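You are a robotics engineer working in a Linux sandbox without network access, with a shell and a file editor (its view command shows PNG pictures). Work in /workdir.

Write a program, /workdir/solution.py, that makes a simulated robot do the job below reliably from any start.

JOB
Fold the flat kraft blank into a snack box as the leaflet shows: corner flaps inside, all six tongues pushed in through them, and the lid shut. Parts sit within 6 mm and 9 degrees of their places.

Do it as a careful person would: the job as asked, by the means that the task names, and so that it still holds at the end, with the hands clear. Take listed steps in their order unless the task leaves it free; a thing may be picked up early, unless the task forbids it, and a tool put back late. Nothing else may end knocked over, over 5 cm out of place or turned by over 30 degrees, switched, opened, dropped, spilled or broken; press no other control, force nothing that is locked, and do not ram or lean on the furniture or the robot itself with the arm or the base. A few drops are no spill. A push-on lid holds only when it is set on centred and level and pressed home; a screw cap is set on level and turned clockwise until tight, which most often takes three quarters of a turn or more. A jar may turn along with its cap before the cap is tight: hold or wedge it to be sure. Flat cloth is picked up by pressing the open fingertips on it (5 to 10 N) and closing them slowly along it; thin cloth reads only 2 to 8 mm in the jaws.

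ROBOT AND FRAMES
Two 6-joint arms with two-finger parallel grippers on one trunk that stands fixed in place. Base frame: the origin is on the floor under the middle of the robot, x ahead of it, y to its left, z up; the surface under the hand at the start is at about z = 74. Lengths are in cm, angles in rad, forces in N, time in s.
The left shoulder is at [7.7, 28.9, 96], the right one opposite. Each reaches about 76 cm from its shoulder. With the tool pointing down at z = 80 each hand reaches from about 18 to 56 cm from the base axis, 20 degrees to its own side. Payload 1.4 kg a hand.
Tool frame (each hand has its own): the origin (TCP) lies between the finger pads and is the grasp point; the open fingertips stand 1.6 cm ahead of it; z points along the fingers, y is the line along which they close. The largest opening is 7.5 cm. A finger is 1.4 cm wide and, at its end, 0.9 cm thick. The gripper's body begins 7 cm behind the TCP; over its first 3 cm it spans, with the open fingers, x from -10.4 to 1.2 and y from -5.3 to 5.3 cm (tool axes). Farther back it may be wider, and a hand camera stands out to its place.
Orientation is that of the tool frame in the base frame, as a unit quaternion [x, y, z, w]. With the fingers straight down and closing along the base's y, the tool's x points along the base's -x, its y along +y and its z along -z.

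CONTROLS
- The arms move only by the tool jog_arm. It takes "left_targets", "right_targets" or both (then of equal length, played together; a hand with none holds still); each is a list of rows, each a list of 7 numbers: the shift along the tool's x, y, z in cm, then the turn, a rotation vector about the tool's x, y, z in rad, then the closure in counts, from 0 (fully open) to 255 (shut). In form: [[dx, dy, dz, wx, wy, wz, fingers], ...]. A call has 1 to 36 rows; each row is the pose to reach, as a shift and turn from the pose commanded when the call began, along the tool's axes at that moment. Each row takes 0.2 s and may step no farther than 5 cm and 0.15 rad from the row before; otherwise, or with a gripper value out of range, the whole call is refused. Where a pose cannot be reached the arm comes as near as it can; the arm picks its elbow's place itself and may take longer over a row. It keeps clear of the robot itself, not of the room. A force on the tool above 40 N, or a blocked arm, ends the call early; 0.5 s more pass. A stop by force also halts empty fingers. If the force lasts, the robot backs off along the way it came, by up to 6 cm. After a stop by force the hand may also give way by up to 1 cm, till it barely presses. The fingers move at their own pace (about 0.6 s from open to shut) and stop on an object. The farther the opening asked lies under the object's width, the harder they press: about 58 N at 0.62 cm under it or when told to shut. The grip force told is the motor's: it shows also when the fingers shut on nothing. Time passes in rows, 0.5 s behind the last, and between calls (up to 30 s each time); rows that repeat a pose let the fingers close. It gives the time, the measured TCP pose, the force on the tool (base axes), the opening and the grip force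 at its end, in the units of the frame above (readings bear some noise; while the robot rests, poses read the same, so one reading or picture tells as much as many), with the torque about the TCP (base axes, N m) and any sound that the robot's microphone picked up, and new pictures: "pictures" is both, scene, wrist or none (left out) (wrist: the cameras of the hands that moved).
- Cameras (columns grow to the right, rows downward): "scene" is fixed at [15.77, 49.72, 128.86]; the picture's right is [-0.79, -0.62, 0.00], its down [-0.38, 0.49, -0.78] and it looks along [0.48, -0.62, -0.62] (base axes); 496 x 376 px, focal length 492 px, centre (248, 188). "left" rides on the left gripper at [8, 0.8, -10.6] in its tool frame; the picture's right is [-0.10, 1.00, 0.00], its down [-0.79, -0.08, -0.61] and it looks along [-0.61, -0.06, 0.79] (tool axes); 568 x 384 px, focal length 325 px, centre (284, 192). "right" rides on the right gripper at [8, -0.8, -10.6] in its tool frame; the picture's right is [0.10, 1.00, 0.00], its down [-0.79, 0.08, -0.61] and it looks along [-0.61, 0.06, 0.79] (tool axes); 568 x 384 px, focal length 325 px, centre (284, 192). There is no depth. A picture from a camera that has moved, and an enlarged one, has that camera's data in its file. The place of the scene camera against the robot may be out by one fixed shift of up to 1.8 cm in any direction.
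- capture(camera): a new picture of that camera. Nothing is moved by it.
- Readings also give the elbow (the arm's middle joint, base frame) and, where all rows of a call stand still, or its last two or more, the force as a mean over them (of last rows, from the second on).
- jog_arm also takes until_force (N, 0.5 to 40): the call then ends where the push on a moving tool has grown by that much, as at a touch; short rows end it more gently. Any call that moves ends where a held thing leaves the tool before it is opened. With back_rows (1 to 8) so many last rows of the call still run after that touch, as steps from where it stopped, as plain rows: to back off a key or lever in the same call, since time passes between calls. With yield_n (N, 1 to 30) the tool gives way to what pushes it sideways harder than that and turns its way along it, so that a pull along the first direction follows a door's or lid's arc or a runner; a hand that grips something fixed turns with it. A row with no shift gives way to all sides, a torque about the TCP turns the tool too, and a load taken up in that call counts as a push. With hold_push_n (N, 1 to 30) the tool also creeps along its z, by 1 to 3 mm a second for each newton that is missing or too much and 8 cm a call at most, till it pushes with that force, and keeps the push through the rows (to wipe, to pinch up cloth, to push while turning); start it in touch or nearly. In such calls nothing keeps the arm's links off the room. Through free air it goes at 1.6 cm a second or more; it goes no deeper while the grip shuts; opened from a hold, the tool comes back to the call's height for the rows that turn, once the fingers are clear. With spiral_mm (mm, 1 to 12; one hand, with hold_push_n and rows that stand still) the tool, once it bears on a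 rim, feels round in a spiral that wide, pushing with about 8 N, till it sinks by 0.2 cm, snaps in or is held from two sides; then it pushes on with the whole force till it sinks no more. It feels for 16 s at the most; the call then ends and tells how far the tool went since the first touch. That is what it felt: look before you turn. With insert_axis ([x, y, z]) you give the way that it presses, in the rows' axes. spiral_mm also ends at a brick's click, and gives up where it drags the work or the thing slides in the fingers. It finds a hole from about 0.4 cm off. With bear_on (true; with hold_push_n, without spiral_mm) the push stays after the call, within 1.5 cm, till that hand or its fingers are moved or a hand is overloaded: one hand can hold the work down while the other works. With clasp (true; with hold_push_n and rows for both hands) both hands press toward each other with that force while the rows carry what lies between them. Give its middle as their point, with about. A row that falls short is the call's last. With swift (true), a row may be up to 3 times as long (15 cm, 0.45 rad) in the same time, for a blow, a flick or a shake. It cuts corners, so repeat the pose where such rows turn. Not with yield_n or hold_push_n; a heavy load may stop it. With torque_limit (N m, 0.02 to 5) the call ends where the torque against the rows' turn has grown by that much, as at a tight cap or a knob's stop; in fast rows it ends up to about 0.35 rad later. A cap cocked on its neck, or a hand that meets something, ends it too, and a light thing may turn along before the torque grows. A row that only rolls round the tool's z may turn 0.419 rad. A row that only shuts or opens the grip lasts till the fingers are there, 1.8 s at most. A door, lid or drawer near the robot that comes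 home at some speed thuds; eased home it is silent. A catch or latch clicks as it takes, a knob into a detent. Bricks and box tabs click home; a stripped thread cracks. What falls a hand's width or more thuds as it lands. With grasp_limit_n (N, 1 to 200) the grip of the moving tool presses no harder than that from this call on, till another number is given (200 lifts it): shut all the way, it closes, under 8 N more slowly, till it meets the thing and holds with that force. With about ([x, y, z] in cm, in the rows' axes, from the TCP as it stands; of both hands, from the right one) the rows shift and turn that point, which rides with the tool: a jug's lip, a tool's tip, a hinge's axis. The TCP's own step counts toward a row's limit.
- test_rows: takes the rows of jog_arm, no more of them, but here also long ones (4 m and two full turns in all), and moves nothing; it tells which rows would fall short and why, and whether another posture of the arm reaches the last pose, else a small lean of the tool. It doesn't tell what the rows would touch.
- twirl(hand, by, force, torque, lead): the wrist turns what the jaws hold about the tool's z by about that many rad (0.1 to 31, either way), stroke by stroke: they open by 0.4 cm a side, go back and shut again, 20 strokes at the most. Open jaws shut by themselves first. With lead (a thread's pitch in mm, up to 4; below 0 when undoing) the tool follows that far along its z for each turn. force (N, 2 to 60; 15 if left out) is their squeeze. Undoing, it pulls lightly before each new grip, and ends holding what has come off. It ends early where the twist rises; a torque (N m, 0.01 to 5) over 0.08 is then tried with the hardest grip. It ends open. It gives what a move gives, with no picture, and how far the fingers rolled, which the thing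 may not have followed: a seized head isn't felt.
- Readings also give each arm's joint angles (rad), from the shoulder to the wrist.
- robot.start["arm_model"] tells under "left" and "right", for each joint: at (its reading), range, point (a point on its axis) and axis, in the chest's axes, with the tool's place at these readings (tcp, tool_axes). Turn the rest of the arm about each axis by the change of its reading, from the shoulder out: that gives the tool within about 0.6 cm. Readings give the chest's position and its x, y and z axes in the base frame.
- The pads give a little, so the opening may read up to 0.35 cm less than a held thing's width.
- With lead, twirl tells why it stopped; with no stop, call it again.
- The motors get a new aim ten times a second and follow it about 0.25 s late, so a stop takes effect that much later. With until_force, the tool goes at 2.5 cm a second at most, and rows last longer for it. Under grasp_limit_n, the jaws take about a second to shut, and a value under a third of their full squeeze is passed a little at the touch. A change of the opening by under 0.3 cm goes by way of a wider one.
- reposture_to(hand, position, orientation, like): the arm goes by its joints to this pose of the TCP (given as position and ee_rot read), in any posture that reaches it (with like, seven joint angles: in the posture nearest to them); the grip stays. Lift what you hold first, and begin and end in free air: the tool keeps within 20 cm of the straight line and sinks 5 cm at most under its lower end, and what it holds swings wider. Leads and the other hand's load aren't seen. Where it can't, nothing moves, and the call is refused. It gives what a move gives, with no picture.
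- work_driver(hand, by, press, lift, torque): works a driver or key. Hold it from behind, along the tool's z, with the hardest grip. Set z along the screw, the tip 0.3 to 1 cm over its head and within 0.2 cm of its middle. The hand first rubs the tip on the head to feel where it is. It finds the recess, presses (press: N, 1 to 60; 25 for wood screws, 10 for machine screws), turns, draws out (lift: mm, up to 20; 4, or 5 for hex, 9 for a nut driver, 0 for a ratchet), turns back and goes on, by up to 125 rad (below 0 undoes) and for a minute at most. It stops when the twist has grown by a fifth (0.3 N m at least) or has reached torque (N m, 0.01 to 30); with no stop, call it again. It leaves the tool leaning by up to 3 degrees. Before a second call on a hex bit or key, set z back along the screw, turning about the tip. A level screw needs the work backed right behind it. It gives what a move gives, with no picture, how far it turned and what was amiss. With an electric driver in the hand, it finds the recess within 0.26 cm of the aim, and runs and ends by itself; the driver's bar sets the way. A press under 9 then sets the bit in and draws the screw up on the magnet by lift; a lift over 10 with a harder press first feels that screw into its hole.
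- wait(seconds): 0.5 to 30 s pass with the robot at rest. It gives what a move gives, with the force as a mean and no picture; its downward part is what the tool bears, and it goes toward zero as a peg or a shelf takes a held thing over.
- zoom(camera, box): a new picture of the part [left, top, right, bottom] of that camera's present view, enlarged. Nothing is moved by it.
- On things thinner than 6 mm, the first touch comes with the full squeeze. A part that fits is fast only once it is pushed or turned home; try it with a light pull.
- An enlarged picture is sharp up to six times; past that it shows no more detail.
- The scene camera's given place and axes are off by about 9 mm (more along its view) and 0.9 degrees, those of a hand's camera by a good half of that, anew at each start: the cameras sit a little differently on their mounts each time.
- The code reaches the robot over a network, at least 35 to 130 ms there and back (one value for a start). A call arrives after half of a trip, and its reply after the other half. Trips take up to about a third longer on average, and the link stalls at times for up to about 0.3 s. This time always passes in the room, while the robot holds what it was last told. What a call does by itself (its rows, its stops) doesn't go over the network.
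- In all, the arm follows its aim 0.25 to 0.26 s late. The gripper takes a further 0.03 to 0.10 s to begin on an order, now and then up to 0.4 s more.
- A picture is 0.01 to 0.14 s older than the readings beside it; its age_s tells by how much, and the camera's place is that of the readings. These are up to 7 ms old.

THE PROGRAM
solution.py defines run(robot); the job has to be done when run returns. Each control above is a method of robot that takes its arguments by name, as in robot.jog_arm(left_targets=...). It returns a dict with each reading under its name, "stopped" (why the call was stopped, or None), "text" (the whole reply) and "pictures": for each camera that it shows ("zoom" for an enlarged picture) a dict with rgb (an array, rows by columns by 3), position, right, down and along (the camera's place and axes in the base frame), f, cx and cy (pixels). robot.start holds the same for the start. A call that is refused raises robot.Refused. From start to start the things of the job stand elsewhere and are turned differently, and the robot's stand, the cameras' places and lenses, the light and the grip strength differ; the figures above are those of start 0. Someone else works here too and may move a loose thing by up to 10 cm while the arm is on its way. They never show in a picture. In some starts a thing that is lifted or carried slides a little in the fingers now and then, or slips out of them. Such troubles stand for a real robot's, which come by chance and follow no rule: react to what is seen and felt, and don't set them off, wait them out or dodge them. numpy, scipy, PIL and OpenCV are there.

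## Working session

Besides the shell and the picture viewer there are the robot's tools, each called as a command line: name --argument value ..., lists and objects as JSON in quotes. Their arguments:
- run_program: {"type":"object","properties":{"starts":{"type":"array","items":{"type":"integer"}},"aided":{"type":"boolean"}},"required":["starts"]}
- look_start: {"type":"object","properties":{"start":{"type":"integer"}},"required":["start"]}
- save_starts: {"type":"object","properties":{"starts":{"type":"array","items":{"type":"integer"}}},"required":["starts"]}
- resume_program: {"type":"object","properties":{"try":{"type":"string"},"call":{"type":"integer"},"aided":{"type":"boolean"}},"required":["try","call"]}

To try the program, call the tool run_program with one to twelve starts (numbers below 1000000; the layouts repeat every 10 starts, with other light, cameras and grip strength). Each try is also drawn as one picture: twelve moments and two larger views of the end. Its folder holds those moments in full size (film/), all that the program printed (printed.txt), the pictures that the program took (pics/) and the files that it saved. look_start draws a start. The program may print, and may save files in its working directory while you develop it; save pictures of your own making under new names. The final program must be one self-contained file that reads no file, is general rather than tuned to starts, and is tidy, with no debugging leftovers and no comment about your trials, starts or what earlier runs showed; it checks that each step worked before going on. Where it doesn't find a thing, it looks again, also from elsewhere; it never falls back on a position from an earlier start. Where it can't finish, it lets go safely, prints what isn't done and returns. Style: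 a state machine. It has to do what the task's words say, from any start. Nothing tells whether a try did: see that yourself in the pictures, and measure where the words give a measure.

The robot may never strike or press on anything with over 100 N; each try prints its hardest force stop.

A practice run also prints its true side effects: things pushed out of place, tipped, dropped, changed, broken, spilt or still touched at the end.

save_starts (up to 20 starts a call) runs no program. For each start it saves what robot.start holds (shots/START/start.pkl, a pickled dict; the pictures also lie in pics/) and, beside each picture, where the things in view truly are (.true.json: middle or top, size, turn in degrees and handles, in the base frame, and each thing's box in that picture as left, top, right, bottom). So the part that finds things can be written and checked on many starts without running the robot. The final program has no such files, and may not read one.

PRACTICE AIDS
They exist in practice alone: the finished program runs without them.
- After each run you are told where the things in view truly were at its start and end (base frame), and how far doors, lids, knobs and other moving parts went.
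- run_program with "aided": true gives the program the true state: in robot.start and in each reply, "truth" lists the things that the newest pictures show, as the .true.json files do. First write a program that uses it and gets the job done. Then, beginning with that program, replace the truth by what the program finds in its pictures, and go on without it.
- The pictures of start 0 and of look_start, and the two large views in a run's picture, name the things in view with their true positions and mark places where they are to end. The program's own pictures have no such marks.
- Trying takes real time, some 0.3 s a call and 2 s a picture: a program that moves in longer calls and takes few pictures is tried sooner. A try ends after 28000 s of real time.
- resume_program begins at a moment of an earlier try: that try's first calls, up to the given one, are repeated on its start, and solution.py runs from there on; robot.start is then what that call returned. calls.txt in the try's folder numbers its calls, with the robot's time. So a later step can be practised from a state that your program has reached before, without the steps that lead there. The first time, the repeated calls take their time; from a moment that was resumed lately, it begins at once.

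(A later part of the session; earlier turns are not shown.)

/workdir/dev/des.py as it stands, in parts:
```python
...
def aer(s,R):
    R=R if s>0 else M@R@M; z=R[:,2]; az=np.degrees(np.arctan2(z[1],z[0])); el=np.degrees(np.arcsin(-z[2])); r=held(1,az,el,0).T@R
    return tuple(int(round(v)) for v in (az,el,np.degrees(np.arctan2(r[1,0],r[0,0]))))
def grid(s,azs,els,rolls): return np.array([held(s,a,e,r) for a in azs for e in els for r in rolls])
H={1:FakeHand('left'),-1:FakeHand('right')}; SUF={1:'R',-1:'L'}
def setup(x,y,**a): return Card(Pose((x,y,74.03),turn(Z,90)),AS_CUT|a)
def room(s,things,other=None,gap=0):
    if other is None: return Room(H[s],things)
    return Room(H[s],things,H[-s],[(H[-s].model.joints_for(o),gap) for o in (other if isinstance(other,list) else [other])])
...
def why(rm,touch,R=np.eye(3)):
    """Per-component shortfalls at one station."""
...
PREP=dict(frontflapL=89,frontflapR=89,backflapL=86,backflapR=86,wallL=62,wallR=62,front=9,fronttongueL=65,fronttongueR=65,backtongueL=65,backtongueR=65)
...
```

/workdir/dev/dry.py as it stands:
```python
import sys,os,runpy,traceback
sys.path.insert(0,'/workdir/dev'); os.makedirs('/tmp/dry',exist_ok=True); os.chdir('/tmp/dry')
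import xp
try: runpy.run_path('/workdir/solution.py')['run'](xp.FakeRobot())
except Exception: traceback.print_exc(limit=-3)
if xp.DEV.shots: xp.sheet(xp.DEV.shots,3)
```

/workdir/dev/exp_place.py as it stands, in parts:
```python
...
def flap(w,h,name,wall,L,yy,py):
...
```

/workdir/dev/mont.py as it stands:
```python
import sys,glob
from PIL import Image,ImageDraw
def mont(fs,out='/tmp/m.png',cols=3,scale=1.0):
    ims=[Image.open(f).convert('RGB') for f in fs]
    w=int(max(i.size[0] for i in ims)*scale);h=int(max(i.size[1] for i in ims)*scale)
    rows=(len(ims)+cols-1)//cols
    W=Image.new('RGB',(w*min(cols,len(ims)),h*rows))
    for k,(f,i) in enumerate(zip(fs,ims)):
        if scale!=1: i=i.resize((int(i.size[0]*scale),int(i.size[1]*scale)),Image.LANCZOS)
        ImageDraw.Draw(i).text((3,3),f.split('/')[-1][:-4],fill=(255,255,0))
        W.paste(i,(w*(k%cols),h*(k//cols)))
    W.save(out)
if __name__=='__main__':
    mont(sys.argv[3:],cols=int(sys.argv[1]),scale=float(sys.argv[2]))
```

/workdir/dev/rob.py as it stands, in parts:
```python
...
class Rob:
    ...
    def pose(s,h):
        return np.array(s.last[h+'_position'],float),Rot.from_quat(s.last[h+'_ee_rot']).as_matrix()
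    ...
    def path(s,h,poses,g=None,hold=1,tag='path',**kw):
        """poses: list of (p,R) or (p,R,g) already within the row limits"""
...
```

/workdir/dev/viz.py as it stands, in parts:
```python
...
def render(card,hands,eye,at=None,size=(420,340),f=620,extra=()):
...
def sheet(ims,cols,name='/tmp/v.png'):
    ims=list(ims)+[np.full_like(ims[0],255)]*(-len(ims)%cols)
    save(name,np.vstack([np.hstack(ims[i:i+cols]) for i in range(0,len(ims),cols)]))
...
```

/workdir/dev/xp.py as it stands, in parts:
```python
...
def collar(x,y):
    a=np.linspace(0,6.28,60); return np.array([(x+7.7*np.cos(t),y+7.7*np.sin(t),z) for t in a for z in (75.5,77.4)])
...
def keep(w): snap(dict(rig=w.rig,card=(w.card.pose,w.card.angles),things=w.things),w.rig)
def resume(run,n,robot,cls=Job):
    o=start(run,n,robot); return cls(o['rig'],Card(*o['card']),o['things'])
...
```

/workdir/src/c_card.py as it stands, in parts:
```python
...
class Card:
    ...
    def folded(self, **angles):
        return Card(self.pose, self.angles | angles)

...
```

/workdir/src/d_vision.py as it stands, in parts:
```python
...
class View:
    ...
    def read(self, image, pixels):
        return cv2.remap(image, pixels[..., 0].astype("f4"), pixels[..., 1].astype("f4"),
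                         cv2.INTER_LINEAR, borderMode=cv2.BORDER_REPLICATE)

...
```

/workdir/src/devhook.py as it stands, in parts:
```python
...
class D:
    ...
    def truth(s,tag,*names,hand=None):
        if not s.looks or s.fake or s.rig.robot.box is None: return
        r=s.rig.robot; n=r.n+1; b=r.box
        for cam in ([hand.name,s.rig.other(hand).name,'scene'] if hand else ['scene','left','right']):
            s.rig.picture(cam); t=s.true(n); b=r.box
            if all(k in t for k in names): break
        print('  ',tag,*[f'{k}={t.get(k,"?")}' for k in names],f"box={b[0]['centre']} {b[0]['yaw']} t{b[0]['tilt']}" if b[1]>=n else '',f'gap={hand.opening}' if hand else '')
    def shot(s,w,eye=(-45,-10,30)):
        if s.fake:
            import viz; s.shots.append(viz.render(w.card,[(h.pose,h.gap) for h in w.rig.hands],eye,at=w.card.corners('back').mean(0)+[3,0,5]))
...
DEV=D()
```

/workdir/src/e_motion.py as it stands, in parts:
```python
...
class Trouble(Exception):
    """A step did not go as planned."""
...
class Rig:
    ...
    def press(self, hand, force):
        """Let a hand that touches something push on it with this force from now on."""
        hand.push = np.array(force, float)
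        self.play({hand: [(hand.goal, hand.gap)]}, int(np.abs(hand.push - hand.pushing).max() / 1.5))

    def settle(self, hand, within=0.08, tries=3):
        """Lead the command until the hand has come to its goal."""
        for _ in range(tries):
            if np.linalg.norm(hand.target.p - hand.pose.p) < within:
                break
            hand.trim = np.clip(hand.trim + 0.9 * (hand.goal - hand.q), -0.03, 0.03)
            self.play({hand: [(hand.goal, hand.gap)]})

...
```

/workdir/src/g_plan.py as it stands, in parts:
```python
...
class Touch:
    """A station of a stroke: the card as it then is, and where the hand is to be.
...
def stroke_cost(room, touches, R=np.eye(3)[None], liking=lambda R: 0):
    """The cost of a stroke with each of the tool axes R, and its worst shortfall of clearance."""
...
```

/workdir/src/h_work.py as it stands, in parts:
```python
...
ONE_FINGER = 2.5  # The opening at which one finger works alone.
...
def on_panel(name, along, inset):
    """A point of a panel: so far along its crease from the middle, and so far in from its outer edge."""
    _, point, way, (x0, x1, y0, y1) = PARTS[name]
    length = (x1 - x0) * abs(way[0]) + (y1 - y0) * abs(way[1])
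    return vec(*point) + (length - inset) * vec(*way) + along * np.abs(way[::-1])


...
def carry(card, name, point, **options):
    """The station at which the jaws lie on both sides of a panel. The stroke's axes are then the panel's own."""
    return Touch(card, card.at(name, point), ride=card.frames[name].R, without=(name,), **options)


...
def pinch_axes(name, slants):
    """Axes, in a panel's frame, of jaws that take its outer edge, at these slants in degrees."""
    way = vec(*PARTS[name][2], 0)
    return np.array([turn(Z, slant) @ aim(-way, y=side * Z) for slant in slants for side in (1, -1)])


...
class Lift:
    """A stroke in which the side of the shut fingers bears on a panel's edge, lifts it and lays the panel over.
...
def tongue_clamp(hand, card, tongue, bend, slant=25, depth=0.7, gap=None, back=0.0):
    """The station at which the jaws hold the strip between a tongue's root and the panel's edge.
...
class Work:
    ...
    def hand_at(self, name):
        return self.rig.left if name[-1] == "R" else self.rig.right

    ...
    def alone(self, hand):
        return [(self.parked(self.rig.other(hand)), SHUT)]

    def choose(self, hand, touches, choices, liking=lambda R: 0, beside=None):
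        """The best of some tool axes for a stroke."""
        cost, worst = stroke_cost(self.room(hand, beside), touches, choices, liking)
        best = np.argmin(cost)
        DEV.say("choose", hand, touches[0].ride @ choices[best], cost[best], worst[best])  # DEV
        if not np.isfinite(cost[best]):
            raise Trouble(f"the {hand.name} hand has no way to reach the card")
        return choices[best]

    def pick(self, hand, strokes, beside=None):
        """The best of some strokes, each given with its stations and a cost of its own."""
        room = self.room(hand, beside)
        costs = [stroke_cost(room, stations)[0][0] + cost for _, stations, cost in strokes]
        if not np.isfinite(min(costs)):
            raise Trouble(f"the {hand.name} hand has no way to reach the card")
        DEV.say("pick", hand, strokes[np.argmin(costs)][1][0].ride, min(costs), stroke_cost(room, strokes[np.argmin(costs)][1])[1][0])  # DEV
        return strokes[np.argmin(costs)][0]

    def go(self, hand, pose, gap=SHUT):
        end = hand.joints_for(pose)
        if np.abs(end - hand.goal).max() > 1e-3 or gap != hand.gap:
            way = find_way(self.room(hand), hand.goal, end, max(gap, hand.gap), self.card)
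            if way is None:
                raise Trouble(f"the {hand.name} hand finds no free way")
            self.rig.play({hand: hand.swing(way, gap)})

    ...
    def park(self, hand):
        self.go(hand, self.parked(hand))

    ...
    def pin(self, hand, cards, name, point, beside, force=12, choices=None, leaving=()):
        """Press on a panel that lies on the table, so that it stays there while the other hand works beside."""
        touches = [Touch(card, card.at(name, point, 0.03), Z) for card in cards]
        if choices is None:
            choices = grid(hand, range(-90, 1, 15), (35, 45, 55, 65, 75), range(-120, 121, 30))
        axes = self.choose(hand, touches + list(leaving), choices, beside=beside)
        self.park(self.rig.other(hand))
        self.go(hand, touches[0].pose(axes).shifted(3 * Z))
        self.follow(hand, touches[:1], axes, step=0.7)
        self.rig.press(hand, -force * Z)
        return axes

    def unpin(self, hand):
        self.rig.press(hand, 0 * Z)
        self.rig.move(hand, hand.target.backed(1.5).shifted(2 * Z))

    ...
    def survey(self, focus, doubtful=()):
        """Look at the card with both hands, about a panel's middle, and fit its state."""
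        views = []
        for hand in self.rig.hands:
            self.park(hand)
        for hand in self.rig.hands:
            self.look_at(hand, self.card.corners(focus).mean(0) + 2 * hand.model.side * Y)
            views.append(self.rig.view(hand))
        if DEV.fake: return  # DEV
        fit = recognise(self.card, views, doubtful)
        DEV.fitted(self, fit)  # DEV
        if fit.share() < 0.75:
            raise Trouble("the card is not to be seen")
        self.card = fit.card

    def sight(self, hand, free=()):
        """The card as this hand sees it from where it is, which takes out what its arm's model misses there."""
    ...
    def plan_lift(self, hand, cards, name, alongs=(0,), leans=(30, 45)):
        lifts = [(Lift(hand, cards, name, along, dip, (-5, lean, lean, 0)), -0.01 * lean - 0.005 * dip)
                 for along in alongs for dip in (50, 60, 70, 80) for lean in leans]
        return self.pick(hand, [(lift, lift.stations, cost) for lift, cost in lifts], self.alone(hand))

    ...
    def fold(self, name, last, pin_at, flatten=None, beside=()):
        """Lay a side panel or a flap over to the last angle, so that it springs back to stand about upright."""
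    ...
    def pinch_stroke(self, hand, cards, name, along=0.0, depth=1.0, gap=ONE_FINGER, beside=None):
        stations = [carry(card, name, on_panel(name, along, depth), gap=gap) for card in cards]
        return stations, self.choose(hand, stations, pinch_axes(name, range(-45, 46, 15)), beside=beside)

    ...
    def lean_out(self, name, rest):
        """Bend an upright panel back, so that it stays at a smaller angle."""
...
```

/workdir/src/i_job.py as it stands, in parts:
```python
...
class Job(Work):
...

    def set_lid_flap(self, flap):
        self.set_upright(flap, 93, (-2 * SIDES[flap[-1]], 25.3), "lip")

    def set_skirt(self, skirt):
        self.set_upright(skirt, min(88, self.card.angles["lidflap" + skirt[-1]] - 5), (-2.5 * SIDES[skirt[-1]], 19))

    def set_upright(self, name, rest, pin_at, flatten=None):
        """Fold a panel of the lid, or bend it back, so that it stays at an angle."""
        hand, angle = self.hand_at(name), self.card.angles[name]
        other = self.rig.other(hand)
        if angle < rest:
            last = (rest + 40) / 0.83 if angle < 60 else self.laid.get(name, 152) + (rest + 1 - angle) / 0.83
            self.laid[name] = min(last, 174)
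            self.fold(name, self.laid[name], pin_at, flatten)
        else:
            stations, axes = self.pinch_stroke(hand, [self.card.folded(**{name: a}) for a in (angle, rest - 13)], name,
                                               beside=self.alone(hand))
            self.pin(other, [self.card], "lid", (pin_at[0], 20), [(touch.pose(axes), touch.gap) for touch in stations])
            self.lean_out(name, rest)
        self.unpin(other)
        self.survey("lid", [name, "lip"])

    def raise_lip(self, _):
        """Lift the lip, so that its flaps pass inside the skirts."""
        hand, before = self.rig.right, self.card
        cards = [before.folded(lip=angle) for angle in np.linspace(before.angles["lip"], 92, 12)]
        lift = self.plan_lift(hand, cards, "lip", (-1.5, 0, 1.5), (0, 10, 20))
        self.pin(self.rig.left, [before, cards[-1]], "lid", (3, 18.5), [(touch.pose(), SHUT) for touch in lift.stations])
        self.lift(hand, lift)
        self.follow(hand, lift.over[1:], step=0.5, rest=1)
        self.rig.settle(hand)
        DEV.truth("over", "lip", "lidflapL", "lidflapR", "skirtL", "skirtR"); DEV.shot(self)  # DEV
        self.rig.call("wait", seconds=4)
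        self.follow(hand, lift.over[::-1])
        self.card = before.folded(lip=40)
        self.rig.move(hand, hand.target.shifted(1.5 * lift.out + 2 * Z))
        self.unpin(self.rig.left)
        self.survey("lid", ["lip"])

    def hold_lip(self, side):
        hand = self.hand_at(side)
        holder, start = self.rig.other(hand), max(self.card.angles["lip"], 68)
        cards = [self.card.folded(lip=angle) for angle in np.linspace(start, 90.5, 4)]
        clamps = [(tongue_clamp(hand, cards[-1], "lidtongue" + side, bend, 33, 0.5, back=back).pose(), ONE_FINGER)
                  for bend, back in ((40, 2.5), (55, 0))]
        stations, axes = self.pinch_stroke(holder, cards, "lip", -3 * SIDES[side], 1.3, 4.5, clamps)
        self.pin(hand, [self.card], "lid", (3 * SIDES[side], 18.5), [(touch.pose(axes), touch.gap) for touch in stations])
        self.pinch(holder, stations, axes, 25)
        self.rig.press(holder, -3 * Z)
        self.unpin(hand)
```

```bash
cd /workdir; cat > /tmp/s2.py <<'E'
import sys; sys.path.insert(0,'/workdir/dev')
from des import *
BODY=PREP|dict(floor=89,front=89,wallL=90,wallR=90)
for lipx,y in ((39,0),):
    c=setup(lipx+23.9,y,**BODY|dict(lidflapL=92,lidflapR=92,skirtL=88,skirtR=88,lip=6)); th=collar(43.5,y-30)
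    cards=[c.folded(lip=a) for a in np.linspace(6,92,12)]
    s=-1; ims=[]
    for along,dip,lean in ((-2,50,20),(-3,55,20),(-4,62,20),(-1,45,20)):
        L=Lift(H[s],cards,'lip',along,dip,(-5,lean,lean,0))
        cc,w=stroke_cost(room(s,th),L.stations)
        rm=room(-s,th,[t.pose() for t in L.stations])
        ch=grid(-s,range(-90,31,15),(35,45,55,65,75),range(-120,121,15))
        print(along,dip,lean,cc,w)
        for pt in ((4,18),(5.5,18),(5.5,20),(5.5,16),(4.5,22)):
            st=[Touch(k,k.at('lid',pt,.03),Z) for k in (cards[0],cards[-1])]
            c2,w2=stroke_cost(rm,st,ch); i=c2.argmin(); print('   ',pt,round(c2[i],1),aer(-s,ch[i]),why(rm,st[1],ch[i]))
        st=[carry(k,'skirtR',on_panel('skirtR',-1,1.3),gap=2.5) for k in (cards[0],cards[-1])]
        ch=pinch_axes('skirtR',range(-45,46,15)); c2,w2=stroke_cost(rm,st,ch); i=c2.argmin(); print('   skirt',c2[i],aer(-s,st[0].ride@ch[i]),why(rm,st[1],ch[i]))
        ims.append(render(cards[0],[(L.met.pose(),0),(st[0].pose(ch[i]),0)],(-50,-10,25),at=c.at('lid',(0,20),5)))
    sheet(ims,2)
E
time python3 /tmp/s2.py
```

```text
-2 50 20 [0.29] [0.09]
    (4, 18) 1.9 (-45, 55, -60) spare=1.08 j2 front=0.38 wallR=0.58 frontflapR=0.39 skirtR=0.46 lidflapR=0.27 things=0.21 all=0.58
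    (5.5, 18) 2.8 (-90, 45, 0) spare=0.81 j4 front=0.08 wallR=0.28 frontflapR=0.08 skirtR=0.84 lidflapR=0.15 table=0.35 all=0.84
    (5.5, 20) 2.4 (-45, 65, -30) spare=1.20 j2 front=0.13 wallR=0.73 frontflapR=0.53 skirtR=0.68 lidflapR=0.66 things=0.59 all=0.73
    (5.5, 16) 2.5 (-90, 55, 30) spare=0.46 j5 front=0.17 wallR=0.68 frontflapR=0.63 skirtR=0.74 things=0.69 all=0.74
    (4.5, 22) 2.0 (-75, 65, -75) spare=1.21 j4 front=0.27 wallR=0.44 frontflapR=0.36 skirtR=0.42 lidflapR=0.61 things=-0.06 all=0.61
   skirt 3.626699924468994 (-3, 60, -4) spare=1.20 j2 front=0.33 wallR=0.31 frontflapR=0.31 things=1.10 all=1.10
-3 55 20 [0.29] [0.09]
    (4, 18) 1.9 (-45, 55, -60) spare=1.08 j2 front=0.38 wallR=0.58 frontflapR=0.39 skirtR=0.46 lidflapR=0.27 things=0.37 all=0.58
    (5.5, 18) 2.8 (-90, 45, 0) spare=0.81 j4 front=0.08 wallR=0.28 frontflapR=0.08 skirtR=0.84 lidflapR=0.15 table=0.35 all=0.84
    (5.5, 20) 2.5 (-45, 65, -30) spare=1.20 j2 front=0.13 wallR=0.73 frontflapR=0.53 skirtR=0.68 lidflapR=0.66 things=0.75 all=0.75
    (5.5, 16) 2.9 (-15, 45, -30) spare=0.92 j2 skirtR=0.87 lidflapR=0.17 things=0.75 table=0.10 all=0.87
    (4.5, 22) 2.0 (-75, 65, -75) spare=1.21 j4 front=0.27 wallR=0.44 frontflapR=0.36 skirtR=0.42 lidflapR=0.61 things=0.13 all=0.61
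   skirt 3.7269976258277895 (-2, 45, -3) spare=0.93 j2 things=1.13 all=1.13
-4 62 20 [0.46] [0.14]
    (4, 18) 2.3 (-45, 45, -30) spare=0.93 j2 skirtR=0.69 lidflapR=0.67 things=0.45 table=0.10 all=0.69
    (5.5, 18) 2.8 (-90, 45, 0) spare=0.81 j4 front=0.08 wallR=0.28 frontflapR=0.08 skirtR=0.84 lidflapR=0.15 things=0.09 table=0.35 all=0.84
    (5.5, 20) 2.6 (-45, 65, -45) spare=1.19 j2 front=0.31 wallR=0.73 frontflapR=0.42 skirtR=0.80 lidflapR=0.69 things=0.75 all=0.80
    (5.5, 16) 2.9 (-90, 45, 15) spare=0.71 j5 front=0.48 wallR=0.68 frontflapR=0.63 skirtR=0.88 table=0.47 all=0.88
    (4.5, 22) 2.3 (-75, 65, -75) spare=1.21 j4 front=0.27 wallR=0.44 frontflapR=0.36 skirtR=0.42 lidflapR=0.61 things=0.68 all=0.68
   skirt 4.207500314712524 (-7, 75, -8) spare=0.97 j3 front=1.28 wallR=1.03 frontflapR=1.25 things=0.73 all=1.28
-1 45 20 [1.96] [0.59]
    (4, 18) 1.6 (-90, 45, 0) spare=0.82 j4 front=0.19 wallR=0.39 frontflapR=0.19 skirtR=0.49 lidflapR=0.25 things=0.42 table=0.35 all=0.49
    (5.5, 18) 2.8 (-90, 45, 0) spare=0.81 j4 front=0.08 wallR=0.28 frontflapR=0.08 skirtR=0.84 lidflapR=0.15 table=0.35 all=0.84
    (5.5, 20) 2.4 (-45, 65, -30) spare=1.20 j2 front=0.13 wallR=0.73 frontflapR=0.53 skirtR=0.68 lidflapR=0.66 things=0.61 all=0.73
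    (5.5, 16) 2.5 (-90, 55, 30) spare=0.46 j5 front=0.17 wallR=0.68 frontflapR=0.63 skirtR=0.74 things=0.49 all=0.74
    (4.5, 22) 2.0 (-75, 65, -75) spare=1.21 j4 front=0.27 wallR=0.44 frontflapR=0.36 skirtR=0.42 lidflapR=0.61 all=0.61
   skirt 3.0260991990566253 (-3, 60, -4) spare=1.20 j2 front=0.33 wallR=0.31 frontflapR=0.31 things=0.92 all=0.92
real	0m13.382s
user	0m10.323s
sys	0m3.217s
```

```bash
cd /workdir; cat > /tmp/s2.py <<'E'
import sys; sys.path.insert(0,'/workdir/dev')
from des import *
BODY=PREP|dict(floor=89,front=89,wallL=90,wallR=90)
rng=np.random.default_rng(0)
for lipx,y in ((39,0),):
    c=setup(lipx+23.9,y,**BODY|dict(lidflapL=92,lidflapR=92,skirtL=88,skirtR=88,lip=6)); th=collar(43.5,y-30)
    cards=[c.folded(lip=a) for a in np.linspace(6,92,12)]
    s=-1; ims=[]
    for along,dip,lean in ((-2,52,20),(-3,58,20),(-4,64,20),(-4.5,75,20)):
        L=Lift(H[s],cards,'lip',along,dip,(-5,lean,lean,0))
        cc,w=stroke_cost(room(s,th),L.stations)
        rm=room(-s,th,[t.pose() for t in L.stations])
        print(along,dip,lean,cc,w)
        for pt in ((3,17),(3,19),(3,21),(4,17),(4,19),(4,21),(5,19),(5,21.5)):
            ch=grid(-s,range(-90,1,15),(35,45,55,65,75),range(-120,121,30))
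            st=[Touch(k,k.at('lid',pt,.03),Z) for k in (cards[0],cards[-1])]
            c2,w2=stroke_cost(rm,st,ch); o=np.argsort(c2)[:4]; w0=w2[o[0]]
            for sp in (0.1,0.05):
                ch=np.array([rot(rng.normal(0,sp,3)*(k>0))@ch[i] for i in o for k in range(25)])
                c2,w2=stroke_cost(rm,st,ch); o=np.argsort(c2)[:4]
            i=o[0]; print('   ',pt,round(w0,2),round(w2[i],2),aer(-s,ch[i]))
E
time python3 /tmp/s2.py
```

```text
-2 52 20 [-0.03] [-0.1]
    (3, 17) 0.68 0.66 (-43, 43, -36)
    (3, 19) 0.81 0.61 (-48, 50, -65)
    (3, 21) 0.72 0.48 (-65, 55, -71)
    (4, 17) 0.79 0.59 (-39, 45, -22)
    (4, 19) 0.63 0.5 (-43, 52, -54)
    (4, 21) 0.65 0.43 (-60, 59, -58)
    (5, 19) 0.84 0.81 (-40, 57, -39)
    (5, 21.5) 0.8 0.68 (-64, 68, -66)
-3 58 20 [-0.06] [-0.19]
    (3, 17) 0.68 0.68 (-45, 45, -60)
    (3, 19) 0.84 0.72 (-55, 50, -69)
    (3, 21) 0.84 0.62 (-68, 53, -69)
    (4, 17) 0.79 0.62 (-46, 48, -60)
    (4, 19) 0.85 0.57 (-43, 52, -57)
    (4, 21) 0.65 0.54 (-55, 56, -59)
    (5, 19) 0.84 0.84 (-75, 35, -60)
    (5, 21.5) 0.8 0.8 (-60, 65, -60)
-4 64 20 [0.05] [0.02]
    (3, 17) 1.14 0.66 (-50, 47, -66)
    (3, 19) 0.87 0.81 (-66, 43, -28)
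    (3, 21) 0.84 0.72 (-68, 50, -53)
    (4, 17) 0.79 0.62 (-46, 48, -56)
    (4, 19) 0.85 0.65 (-51, 52, -64)
    (4, 21) 0.65 0.63 (-65, 55, -64)
    (5, 19) 0.84 0.84 (-75, 35, -60)
    (5, 21.5) 0.9 0.9 (-75, 45, -30)
-4.5 75 20 [-0.14] [-0.45]
    (3, 17) 1.27 1.08 (-59, 44, -73)
    (3, 19) 1.22 0.94 (-68, 38, -45)
    (3, 21) 0.84 0.8 (-80, 44, -64)
    (4, 17) 1.09 0.84 (-55, 47, -61)
    (4, 19) 1.09 0.99 (-67, 44, -36)
    (4, 21) 1.09 0.85 (-74, 53, -64)
    (5, 19) 0.84 0.84 (-75, 35, -60)
    (5, 21.5) 0.9 0.9 (-75, 55, -60)
real	0m13.375s
user	0m12.389s
sys	0m1.180s
```

```bash
cd /workdir; python3 - <<'E'
s=open('src/h_work.py').read()
old=s[s.index("    def choose(self, hand"):s.index("    def pick(self, hand")]
new='''    def choose(self, hand, touches, choices, liking=lambda R: 0, beside=None, free=False):
        """The best of some tool axes for a stroke. Where they are free and room is short, others near them are tried."""
        room, random = self.room(hand, beside), np.random.default_rng(0)
        cost, worst = stroke_cost(room, touches, choices, liking)
        for spread in (0.1, 0.05) if free and worst[np.argmin(cost)] > 0 else ():
            choices = np.array([rot(random.normal(0, spread * (k > 0), 3)) @ R
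                                for R in choices[np.argsort(cost)[:4]] for k in range(20)])
            cost, worst = stroke_cost(room, touches, choices, liking)
        best = np.argmin(cost)
        DEV.say("choose", hand, touches[0].ride @ choices[best], cost[best], worst[best])  # DEV
        if not np.isfinite(cost[best]):
            raise Trouble(f"the {hand.name} hand has no way to reach the card")
        return choices[best]

'''
s=s.replace(old,new)
s=s.replace("axes = self.choose(hand, touches + list(leaving), choices, beside=beside)","axes = self.choose(hand, touches + list(leaving), choices, beside=beside, free=True)")
open('src/h_work.py','w').write(s)
s=open('src/i_job.py').read()
s=s.replace('''        lift = self.plan_lift(hand, cards, "lip", (-1.5, 0, 1.5), (0, 10, 20))
        self.pin(self.rig.left, [before, cards[-1]], "lid", (3, 18.5),''','''        lift = Lift(hand, cards, "lip", -2, 52, (-5, 20, 20, 0))
        self.pin(self.rig.left, [before, cards[-1]], "lid", (4, 20.5),''')
s=s.replace('''        self.pin(hand, [self.card], "lid", (3 * SIDES[side], 18.5), [(touch.pose(axes), touch.gap) for touch in stations])
''','''        self.park(hand)
''').replace('''        self.rig.press(holder, -3 * Z)
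        self.unpin(hand)
''','''        self.rig.press(holder, -3 * Z)
''')
open('src/i_job.py','w').write(s)
E
python3 dev/dry.py | tail -22
```

```text
   choose L (49, 74, 50) -0.3/-1.1
   choose R (-60, 46, -63) 1.6/0.5
   choose L (23, 62, 26) -0.3/-1.5
   choose L (-65, 78, 0) -0.3/-4.5
   choose R (-65, 62, 0) -0.1/-3.2
SNAP dry call 706 
STATE skirtL 91.4
   choose R (1, 45, 2) -0.1/-0.2
   choose L (-45, 55, -30) -0.1/-0.3
   choose R (1, 45, 2) -0.1/-0.2
   choose L (-65, 78, 0) -0.3/-4.5
   choose R (-65, 62, 0) -0.1/-3.2
SNAP dry call 725 
   choose L (-58, 58, -58) 1.4/0.4
   edge 3 0.0 0.0
   begun 0.0 0.0
   risen 0.0 0.0
   choose L (-65, 78, 0) -0.3/-4.5
   choose R (-65, 62, 0) -0.1/-3.2
SNAP dry call 748 
   choose R (-36, 64, 57) -0.3/-0.9
SNAP dry call 755 
```

View /tmp/v.png

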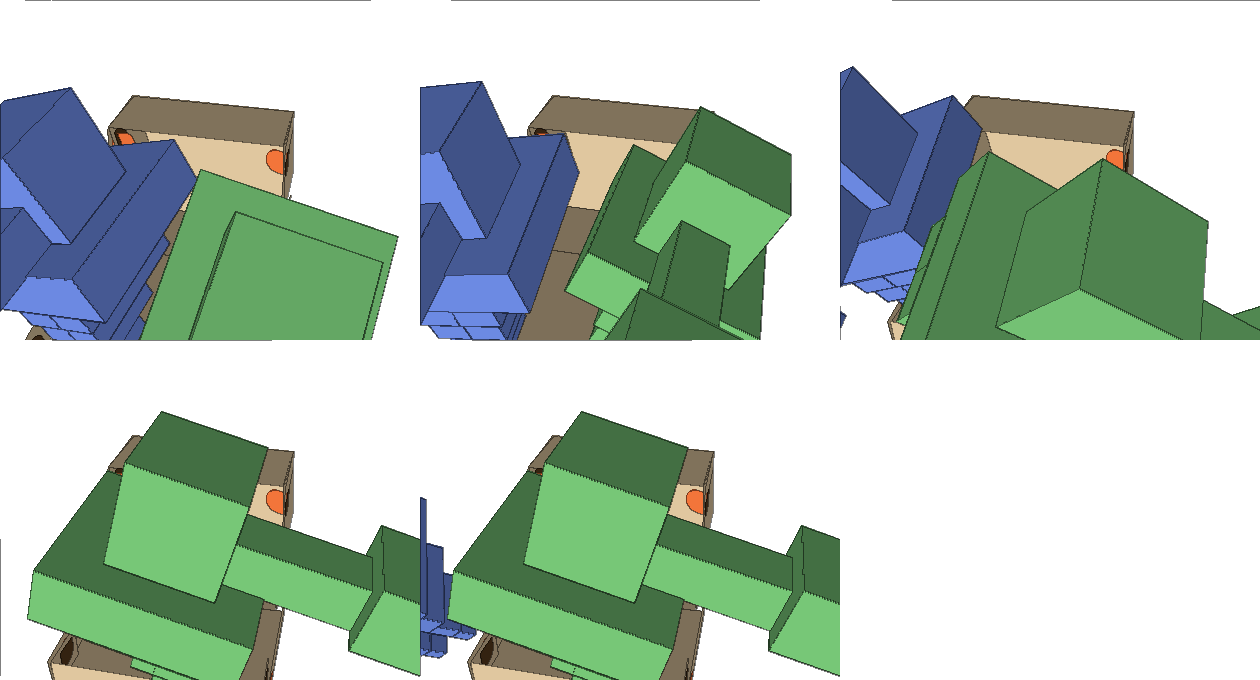

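resume_program --try "058_start7" --call 618 --aided true

```text
start 7: the program ran to its end; ended at 1580 s after 207 calls; force stops 0; side effects: none; picture: runs/059_start7/film.png
truly, at the start (base frame, cm): kraft snack box middle [44.6, -4.2, 74.0], turned -1.0 degrees; kraft snack box left back tongue middle [33.1, 0.0, 75.0], turned to -0.0 degrees (shut 65.0, open 0.0); kraft snack box left lid skirt middle [36.1, 13.9, 74.3], turned to 12.0 degrees (shut 90.0, open 0.0); kraft snack box left back corner flap middle [36.3, 4.5, 74.0], turned to 0.0 degrees (shut 90.0, open 0.0); kraft snack box left lid tongue middle [35.9, 17.7, 74.4], turned to -0.0 degrees (shut 36.0, open 0.0); kraft snack box left front corner flap middle [34.7, -12.6, 74.7], turned to -0.0 degrees (shut 90.0, open 0.0); kraft snack box left front tongue middle [32.9, -7.8, 75.0], turned to -0.0 degrees (shut 65.0, open 0.0); kraft snack box left lid corner flap middle [36.1, 21.2, 74.3], turned to -0.0 degrees (shut 90.0, open 0.0); kraft snack box left wall middle [34.7, -4.0, 74.7], turned to 11.9 degrees (shut 90.0, open 0.0); kraft snack box front wall middle [44.3, -13.0, 74.7], turned to 11.8 degrees (shut 90.0, open 0.0); kraft snack box lid middle [45.0, 13.7, 74.0], turned to -0.0 degrees (shut 90.0, open 0.0); kraft snack box back wall middle [44.8, 4.7, 74.0], turned to -0.0 degrees (shut 90.0, open 0.0); large gold collar middle [43.5, -30.0, 75.7], turned -90.0 degrees; kraft snack box lid lip middle [45.2, 21.0, 74.4], turned to 12.0 degrees (shut 90.0, open 0.0); kraft snack box right front corner flap middle [54.0, -13.1, 74.7], turned to -0.0 degrees (shut 90.0, open 0.0); kraft snack box right back corner flap middle [53.2, 4.0, 74.0], turned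 to 0.0 degrees (shut 90.0, open 0.0)
truly, at the end (base frame, cm): kraft snack box middle [58.9, 2.1, 79.7], turned 99.0 degrees; kraft snack box left lid corner flap middle [40.6, -7.8, 75.8], turned to 103.8 degrees (shut 90.0, open 0.0); kraft snack box right lid corner flap middle [38.3, 6.8, 75.8], turned to 77.2 degrees (shut 90.0, open 0.0); kraft snack box right lid tongue middle [41.7, 7.3, 75.8], turned to -0.0 degrees (shut 36.0, open 0.0); kraft snack box lid lip middle [39.4, -0.9, 74.2], turned to 4.4 degrees (shut 90.0, open 0.0); kraft snack box left lid tongue middle [44.1, -8.0, 75.8], turned to -0.0 degrees (shut 36.0, open 0.0); kraft snack box right lid skirt middle [45.5, 7.8, 75.5], turned to 83.4 degrees (shut 90.0, open 0.0); kraft snack box lid middle [46.6, 0.2, 74.0], turned to -0.0 degrees (shut 90.0, open 0.0); kraft snack box left lid skirt middle [47.8, -7.4, 75.5], turned to 81.7 degrees (shut 90.0, open 0.0); kraft snack box right back tongue middle [52.7, 7.5, 76.0], turned to 62.0 degrees (shut 65.0, open 0.0); kraft snack box left back tongue middle [54.7, -4.8, 76.0], turned to 61.4 degrees (shut 65.0, open 0.0); kraft snack box right wall middle [54.9, 8.5, 79.8], turned to 90.1 degrees (shut 90.0, open 0.0); kraft snack box left front tongue middle [54.9, -4.8, 83.8], turned to 61.5 degrees (shut 65.0, open 0.0); kraft snack box right back corner flap middle [54.9, 8.4, 75.7], turned to 89.5 degrees (shut 90.0, open 0.0); kraft snack box back wall middle [55.6, 1.6, 74.0], turned to 88.2 degrees (shut 90.0, open 0.0); kraft snack box right front corner flap middle [55.0, 8.3, 82.8], turned to 90.1 degrees (shut 90.0, open 0.0)
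truly, parts that move: kraft snack box left back tongue turns from 65 (shut) to 0 (open) degrees: -0 at the start, -0 to 82.2 on the way, 61.4 at the end; kraft snack box left lid skirt turns from 90 (shut) to 0 (open) degrees: 12 at the start, 12 to 149.9 on the way, 81.7 at the end; kraft snack box left back corner flap turns from 90 (shut) to 0 (open) degrees: 0 at the start, 0 to 149 on the way, 89.6 at the end; kraft snack box left lid tongue turns from 36 (shut) to 0 (open) degrees: -0 at the start, -0 to -0 on the way, -0 at the end; kraft snack box left front corner flap turns from 90 (shut) to 0 (open) degrees: -0 at the start, -0.1 to 152.5 on the way, 89.8 at the end; kraft snack box left front tongue turns from 65 (shut) to 0 (open) degrees: -0 at the start, -0 to 92.2 on the way, 61.5 at the end; kraft snack box left lid corner flap turns from 90 (shut) to 0 (open) degrees: -0 at the start, -0 to 172 on the way, 103.8 at the end; kraft snack box left wall turns from 90 (shut) to 0 (open) degrees: 11.9 at the start, 11.8 to 138.4 on the way, 90.1 at the end
=608 (1162, 1373) [63.1 -0.1] 89.5 frontflapL=85(90) skirtL=89 lidflapL=81 fronttongueL=65(61) backtongueL=65(61) frontflapR=95 backtongueR=65(62)
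STATE lidflapL 80.9
   edge 0 -1.34 0.72
   risen -1.32 0.91
   over lidflapL=169.5 box=[58.2, -0.7, 79.7] 89.0 t88 
  SEEN 650 t=643 (1171, 1385) [63. -0.] 89.6 frontflapL=85(90) backtongueL=65(61) backtongueR=65(62)
SNAP 059_start7 call 650 
STATE lidflapL 101.0
   leant lidflapL=81.1 box=[58.2, -0.7, 79.7] 89.0 t88 
  SEEN 670 t=667 (1180, 1375) [63.1 -0.1] 89.5 frontflapL=85(90) skirtL=82 lidflapL=81 backtongueL=65(61) backflapR=93(90) backtongueR=65(62)
SNAP 059_start7 call 670 
STATE lidflapL 80.5
   edge 0 -1.41 0.63
   risen -1.46 0.98
   over lidflapL=172.0 box=[58.2, -0.7, 79.7] 89.0 t88 
  SEEN 696 t=698 (1168, 1363) [63.  -0.1] 89.3 frontflapL=85(90) lidflapL=103 backtongueL=65(61) backflapR=93(90) backtongueR=65(62)
SNAP 059_start7 call 696 
STATE lidflapL 103.2
   leant lidflapL=81.2 box=[58.2, -0.7, 79.7] 89.0 t88 
  SEEN 716 t=724 (1176, 1401) [63.1 -0. ] 89.5 frontflapL=85(90) lidflapL=88(84) backtongueL=65(61) backflapR=93(90) backtongueR=65(62)
SNAP 059_start7 call 716 
STATE lidflapL 87.6
   edge 0 -1.3 0.51
   risen -1.27 0.55
   over lidflapL=172.0 box=[58.1, -0.7, 79.7] 89.0 t88 
  SEEN 740 t=752 (1187, 1396) [63.  -0.1] 89.3 frontflapL=85(90) lidflapL=103 backtongueL=65(61) frontflapR=89(92) backflapR=93(90) backtongueR=65(62)
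SNAP 059_start7 call 740 
STATE lidflapL 103.2
   leant lidflapL=81.3 box=[58.1, -0.7, 79.7] 89.0 t88 
  SEEN 760 t=777 (1204, 1454) [63.  -0.1] 89.5 frontflapL=86(90) lidflapL=83 backtongueL=65(61) frontflapR=88(92) backflapR=93(90) backtongueR=65(62)
SNAP 059_start7 call 760 
STATE lidflapL 82.7
   edge 0 -1.35 0.54
   risen -1.39 0.74
   over lidflapL=172.0 box=[58.1, -0.8, 79.7] 89.0 t88 
  SEEN 786 t=810 (1176, 1417) [62.9 -0.1] 89.4 frontflapL=85(90) lidflapL=103 backtongueL=65(61) backflapR=93(90) backtongueR=65(62)
SNAP 059_start7 call 786 
   edge 3 0.07 -0.11
   begun 0.02 -0.57
   risen 0.03 -0.41
   over lip=4.4 lidflapL=103.8 lidflapR=77.2 skirtL=81.7 skirtR=83.4 box=[58.9, 2.1, 79.7] 99.0 t88 
  SEEN 813 t=842 (1195, 1419) [63.6  3.8] 99.5 lip=4 frontflapL=86(90) fronttongueL=65(62) frontflapR=87(90) backflapR=93(90) skirtR=84 lidflapR=78 backtongueR=65(62)
SNAP 059_start7 call 813 
   held lip=4.4 lidflapL=103.8 lidflapR=77.2 skirtL=81.7 skirtR=83.4 box=[58.9, 2.1, 79.7] 99.0 t88 
SNAP 059_start7 call 824 
   sight (408, 572) [-0.22 -0.02 -0.  ] 83.2
```

```bash
cd /workdir; python3 - <<'E'
s=open('src/i_job.py').read()
old=s[s.index("    def set_lid_flap"):s.index("    def raise_lip")]
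new='''    def set_skirt(self, skirt):
        self.set_upright(skirt, 87, 148, (-2.5 * SIDES[skirt[-1]], 19))

    def set_lid_flap(self, flap):
        self.set_upright(flap, 94, 165, (-2 * SIDES[flap[-1]], 25.3))

    def set_upright(self, name, rest, last, pin_at):
        """Lay a panel of the lid over to the last angle, or farther than before, or bend it back, so that it stays."""
        hand, angle, parent = self.hand_at(name), self.card.angles[name], PARTS[name][0]
        other = self.rig.other(hand)
        if angle < rest:
            self.laid[name] = min(self.laid.get(name, last) + (angle > 60) * (rest - angle) / 0.8, 174)
            self.fold(name, self.laid[name], pin_at, parent)
        else:
            before, self.card = self.card, self.card.folded(**{parent: 0})
            stations, axes = self.pinch_stroke(hand, [self.card.folded(**{name: a}) for a in (angle, rest - 13)], name,
                                               beside=self.alone(hand))
            self.pin(other, [self.card], parent, pin_at, [(touch.pose(axes), touch.gap) for touch in stations])
            self.lean_out(name, rest)
            self.card = before.folded(**{name: rest})
        self.unpin(other)
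        self.survey("lid", [name, "lip"])

'''
s=s.replace(old,new)
open('src/i_job.py','w').write(s)
E
cat > solution.py <<'E'
import sys
sys.path.insert(0,'/workdir/dev')
from xp import *
def run(robot):
    w=resume('058_start7',509,robot); DEV.verbose=DEV.fake
    w.survey('lid',[])
    for _ in range(8):
        a=w.card.angles
        todo=[(w.set_skirt,'skirt'+n) for n in 'LR' if not 83<=a['skirt'+n]<=90]+[(w.set_lid_flap,'lidflap'+n) for n in 'LR' if not max(88,a['skirt'+n]+2)<=a['lidflap'+n]<=98]
        if not todo: break
        print('STATE',todo[0][1],round(a[todo[0][1]],1)); todo[0][0](todo[0][1]); keep(w)
    else: return
    w.raise_lip(None); keep(w)
    if w.card.angles['lip']<25: return
    w.hold_lip('R'); DEV.shot(w)
    DEV.truth('held',"lip", "lidflapL", "lidflapR", "skirtL", "skirtR")
    h=w.rig.left
    w.go(h,tongue_clamp(h,w.card,'lidtongueR',40,33,.5,gap=ONE_FINGER,back=2.5).pose(),ONE_FINGER); w.rig.settle(h); DEV.shot(w)
    keep(w)
    w.sight(h,['skirtR'])
E
python3 dev/dry.py | grep -v -E 'SNAP|-65, (78|62), 0|edge|begun|risen'
```

```text
STATE skirtL 11.6
   pick R (6, 50, 8) -0.7/-0.3
   choose L (-75, 55, 60) -0.2/-0.6
STATE skirtR 12.5
   pick L (6, 50, 8) -0.7/-0.4
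   choose R (-30, 55, -60) -0.1/-0.4
STATE lidflapL -0.6
   pick R (6, 50, 8) -0.8/-0.3
   choose L (-60, 75, -60) -0.3/-0.8
STATE lidflapL 98.9
   choose R (9, 44, 12) -0.3/-1.2
   choose L (-60, 55, -60) -0.2/-0.6
   choose R (9, 44, 12) -0.2/-0.7
STATE lidflapR 1.1
   pick L (6, 50, 8) -0.8/-0.3
   choose R (-60, 75, -60) -0.3/-0.8
STATE lidflapR 98.9
   choose L (30, 73, 32) -0.3/-1.3
   choose R (-53, 36, 88) -0.1/-0.2
   choose L (90, 81, 90) -0.2/-0.8
   choose L (-57, 58, -59) 1.5/0.5
   choose R (-35, 64, 57) -0.3/-0.8
```

resume_program --try "058_start7" --call 509 --aided true

```text
start 7: the program ran to its end; ended at 1215 s after 138 calls; force stops 0; side effects: none; picture: runs/060_start7/film.png
truly, at the start (base frame, cm): kraft snack box middle [44.6, -4.2, 74.0], turned -1.0 degrees; kraft snack box left back tongue middle [33.1, 0.0, 75.0], turned to -0.0 degrees (shut 65.0, open 0.0); kraft snack box left lid skirt middle [36.1, 13.9, 74.3], turned to 12.0 degrees (shut 90.0, open 0.0); kraft snack box left back corner flap middle [36.3, 4.5, 74.0], turned to 0.0 degrees (shut 90.0, open 0.0); kraft snack box left lid tongue middle [35.9, 17.7, 74.4], turned to -0.0 degrees (shut 36.0, open 0.0); kraft snack box left front corner flap middle [34.7, -12.6, 74.7], turned to -0.0 degrees (shut 90.0, open 0.0); kraft snack box left front tongue middle [32.9, -7.8, 75.0], turned to -0.0 degrees (shut 65.0, open 0.0); kraft snack box left lid corner flap middle [36.1, 21.2, 74.3], turned to -0.0 degrees (shut 90.0, open 0.0); kraft snack box left wall middle [34.7, -4.0, 74.7], turned to 11.9 degrees (shut 90.0, open 0.0); kraft snack box front wall middle [44.3, -13.0, 74.7], turned to 11.8 degrees (shut 90.0, open 0.0); kraft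 snack box lid middle [45.0, 13.7, 74.0], turned to -0.0 degrees (shut 90.0, open 0.0); kraft snack box back wall middle [44.8, 4.7, 74.0], turned to -0.0 degrees (shut 90.0, open 0.0); large gold collar middle [43.5, -30.0, 75.7], turned -90.0 degrees; kraft snack box lid lip middle [45.2, 21.0, 74.4], turned to 12.0 degrees (shut 90.0, open 0.0); kraft snack box right front corner flap middle [54.0, -13.1, 74.7], turned to -0.0 degrees (shut 90.0, open 0.0); kraft snack box right back corner flap middle [53.2, 4.0, 74.0], turned to 0.0 degrees (shut 90.0, open 0.0)
truly, at the end (base frame, cm): kraft snack box middle [59.1, 2.0, 79.7], turned 98.0 degrees; kraft snack box left lid corner flap middle [40.8, -8.1, 75.9], turned to 92.4 degrees (shut 90.0, open 0.0); kraft snack box left lid tongue middle [44.2, -7.8, 75.8], turned to -0.0 degrees (shut 36.0, open 0.0); kraft snack box right lid tongue middle [42.0, 7.3, 75.8], turned to -0.0 degrees (shut 36.0, open 0.0); kraft snack box right lid skirt middle [45.7, 7.9, 75.5], turned to 83.4 degrees (shut 90.0, open 0.0); kraft snack box right lid corner flap middle [38.7, 6.4, 75.9], turned to 92.7 degrees (shut 90.0, open 0.0); kraft snack box right front corner flap middle [55.2, 8.0, 82.8], turned to 95.1 degrees (shut 90.0, open 0.0); kraft snack box left lid skirt middle [47.9, -7.3, 75.5], turned to 87.7 degrees (shut 90.0, open 0.0); kraft snack box right wall middle [55.1, 8.4, 79.8], turned to 90.3 degrees (shut 90.0, open 0.0); kraft snack box front wall middle [56.2, 1.6, 85.6], turned to 88.3 degrees (shut 90.0, open 0.0); kraft snack box right back tongue middle [53.0, 7.4, 76.0], turned to 62.0 degrees (shut 65.0, open 0.0); kraft snack box left front tongue middle [55.0, -4.9, 83.8], turned to 61.4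 degrees (shut 65.0, open 0.0); kraft snack box lid middle [46.8, 0.2, 74.0], turned to -0.0 degrees (shut 90.0, open 0.0); kraft snack box lid lip middle [39.5, -0.8, 74.2], turned to 7.2 degrees (shut 90.0, open 0.0); kraft snack box right back corner flap middle [55.2, 8.3, 75.7], turned to 89.8 degrees (shut 90.0, open 0.0); kraft snack box left front corner flap middle [57.1, -5.1, 82.8], turned to 89.9 degrees (shut 90.0, open 0.0)
truly, parts that move: kraft snack box left back tongue turns from 65 (shut) to 0 (open) degrees: -0 at the start, -0 to 82.2 on the way, 61.3 at the end; kraft snack box left lid skirt turns from 90 (shut) to 0 (open) degrees: 12 at the start, 12 to 149.1 on the way, 87.7 at the end; kraft snack box left back corner flap turns from 90 (shut) to 0 (open) degrees: 0 at the start, 0 to 149 on the way, 89.8 at the end; kraft snack box left lid tongue turns from 36 (shut) to 0 (open) degrees: -0 at the start, -0 to -0 on the way, -0 at the end; kraft snack box left front corner flap turns from 90 (shut) to 0 (open) degrees: -0 at the start, -0.1 to 152.5 on the way, 89.9 at the end; kraft snack box left front tongue turns from 65 (shut) to 0 (open) degrees: -0 at the start, -0 to 92.2 on the way, 61.4 at the end; kraft snack box left lid corner flap turns from 90 (shut) to 0 (open) degrees: -0 at the start, -0 to 160.8 on the way, 92.4 at the end; kraft snack box left wall turns from 90 (shut) to 0 (open) degrees: 11.9 at the start, 11.8 to 138.4 on the way, 90.3 at the end
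  SEEN 515 t=896 (1315, 1471) [63.1 -0.1] 89.3 frontflapL=86(90) fronttongueL=65(61) frontflapR=101 backflapR=98 backtongueR=65(62)
STATE skirtL 11.6
   edge 3 0.15 -0.09
   begun -0.16 0.03
   risen 0.95 0.19
   over skirtL=149.1 box=[58.2, -0.6, 79.7] 89.0 t88 
  SEEN 542 t=963 (1286, 1448) [63.1  0.1] 89.6 frontflapL=86(90) skirtL=87 backtongueL=65(61) frontflapR=99 backtongueR=65(62)
SNAP 060_start7 call 542 
STATE skirtR 12.4
   edge 3 0.35 -0.15
   begun -0.43 -0.01
   risen 0.72 0.23
   over skirtR=142.7 box=[58.2, -0.8, 79.7] 89.0 t88 
  SEEN 568 t=1026 (1202, 1389) [63.1  0. ] 89.3 frontflapL=85(90) backtongueL=65(61) backtongueR=65(62)
SNAP 060_start7 call 568 
STATE lidflapL -1.0
   edge 3 0.11 -0.08
   begun 0.04 -0.1
   risen 1.34 -0.13
   over lidflapL=160.6 box=[58.2, -0.7, 79.7] 89.0 t88 
  SEEN 595 t=1098 (1181, 1361) [63.   0.1] 89.4 lip=5 frontflapL=85(90) lidflapL=92 backtongueL=65(61) lidflapR=2 backtongueR=65(62)
SNAP 060_start7 call 595 
STATE lidflapR 2.1
   edge 3 0.52 -0.15
   begun -0.39 0.06
   risen 1.13 0.01
   over lidflapR=159.5 box=[58.2, -0.8, 79.7] 88.0 t88 
  SEEN 620 t=1171 (1162, 1377) [63.  -0.1] 89.1 frontflapL=85(90) backtongueL=65(61) lidflapR=95 backtongueR=65(62)
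SNAP 060_start7 call 620 
   choose L (-58, 58, -58) 1.4/0.4
   edge 3 -0.05 -0.13
   begun -0.07 -0.17
   risen 0.34 -0.14
   over lip=7.1 lidflapL=92.4 lidflapR=92.7 skirtL=87.7 skirtR=83.4 box=[59.1, 2.1, 79.7] 98.0 t88 
  SEEN 647 t=1239 (1182, 1389) [63.8  3.7] 99.0 lip=7 frontflapL=86(90) fronttongueL=65(61) backflapR=94(90) backtongueR=65(62)
SNAP 060_start7 call 647
```

```bash
cd /workdir; ls runs/060_start7/film runs/060_start7/pics | tail -40; tail -32 runs/060_start7/calls.txt | cut -c1-200; python3 dev/mont.py 2 1 $(ls runs/060_start7/pics/*.png | tail -5) runs/060_start7/film/*11*.png
```

```text
10_1088s.png
11_1215s.png

runs/060_start7/pics:
564_right.json
564_right.png
569_left.json
569_left.png
571_right.json
571_right.png
587_scene.json
587_scene.png
596_left.json
596_left.png
598_right.json
598_right.png
613_scene.json
613_scene.png
622_left.json
622_left.png
624_right.json
624_right.png
640_scene.json
640_scene.png
649_left.json
649_left.png
651_right.json
651_right.png
665_scene.json
665_scene.png
674_left.json
674_left.png
676_right.json
676_right.png
692_scene.json
692_scene.png
701_left.json
701_left.png
703_right.json
703_right.png
616 1158.5 s jog_arm
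617 1161.0 s jog_arm
618 1161.1 s capture
619 1163.5 s jog_arm
620 1163.7 s capture
621 1169.1 s jog_arm
622 1172.0 s jog_arm
623 1173.6 s jog_arm
624 1176.0 s jog_arm
625 1179.2 s jog_arm
626 1180.8 s jog_arm
627 1182.0 s jog_arm
628 1183.2 s jog_arm
629 1184.5 s jog_arm
630 1185.5 s jog_arm
631 1187.3 s jog_arm
632 1189.9 s jog_arm
633 1190.7 s jog_arm
634 1191.5 s jog_arm
635 1192.3 s jog_arm
636 1192.5 s capture
637 1197.1 s wait
638 1198.9 s jog_arm
639 1200.2 s jog_arm
640 1202.6 s jog_arm
641 1204.0 s jog_arm
642 1206.5 s jog_arm
643 1209.6 s jog_arm
644 1211.9 s jog_arm
645 1212.0 s capture
646 1214.4 s jog_arm
647 1214.5 s capture
```

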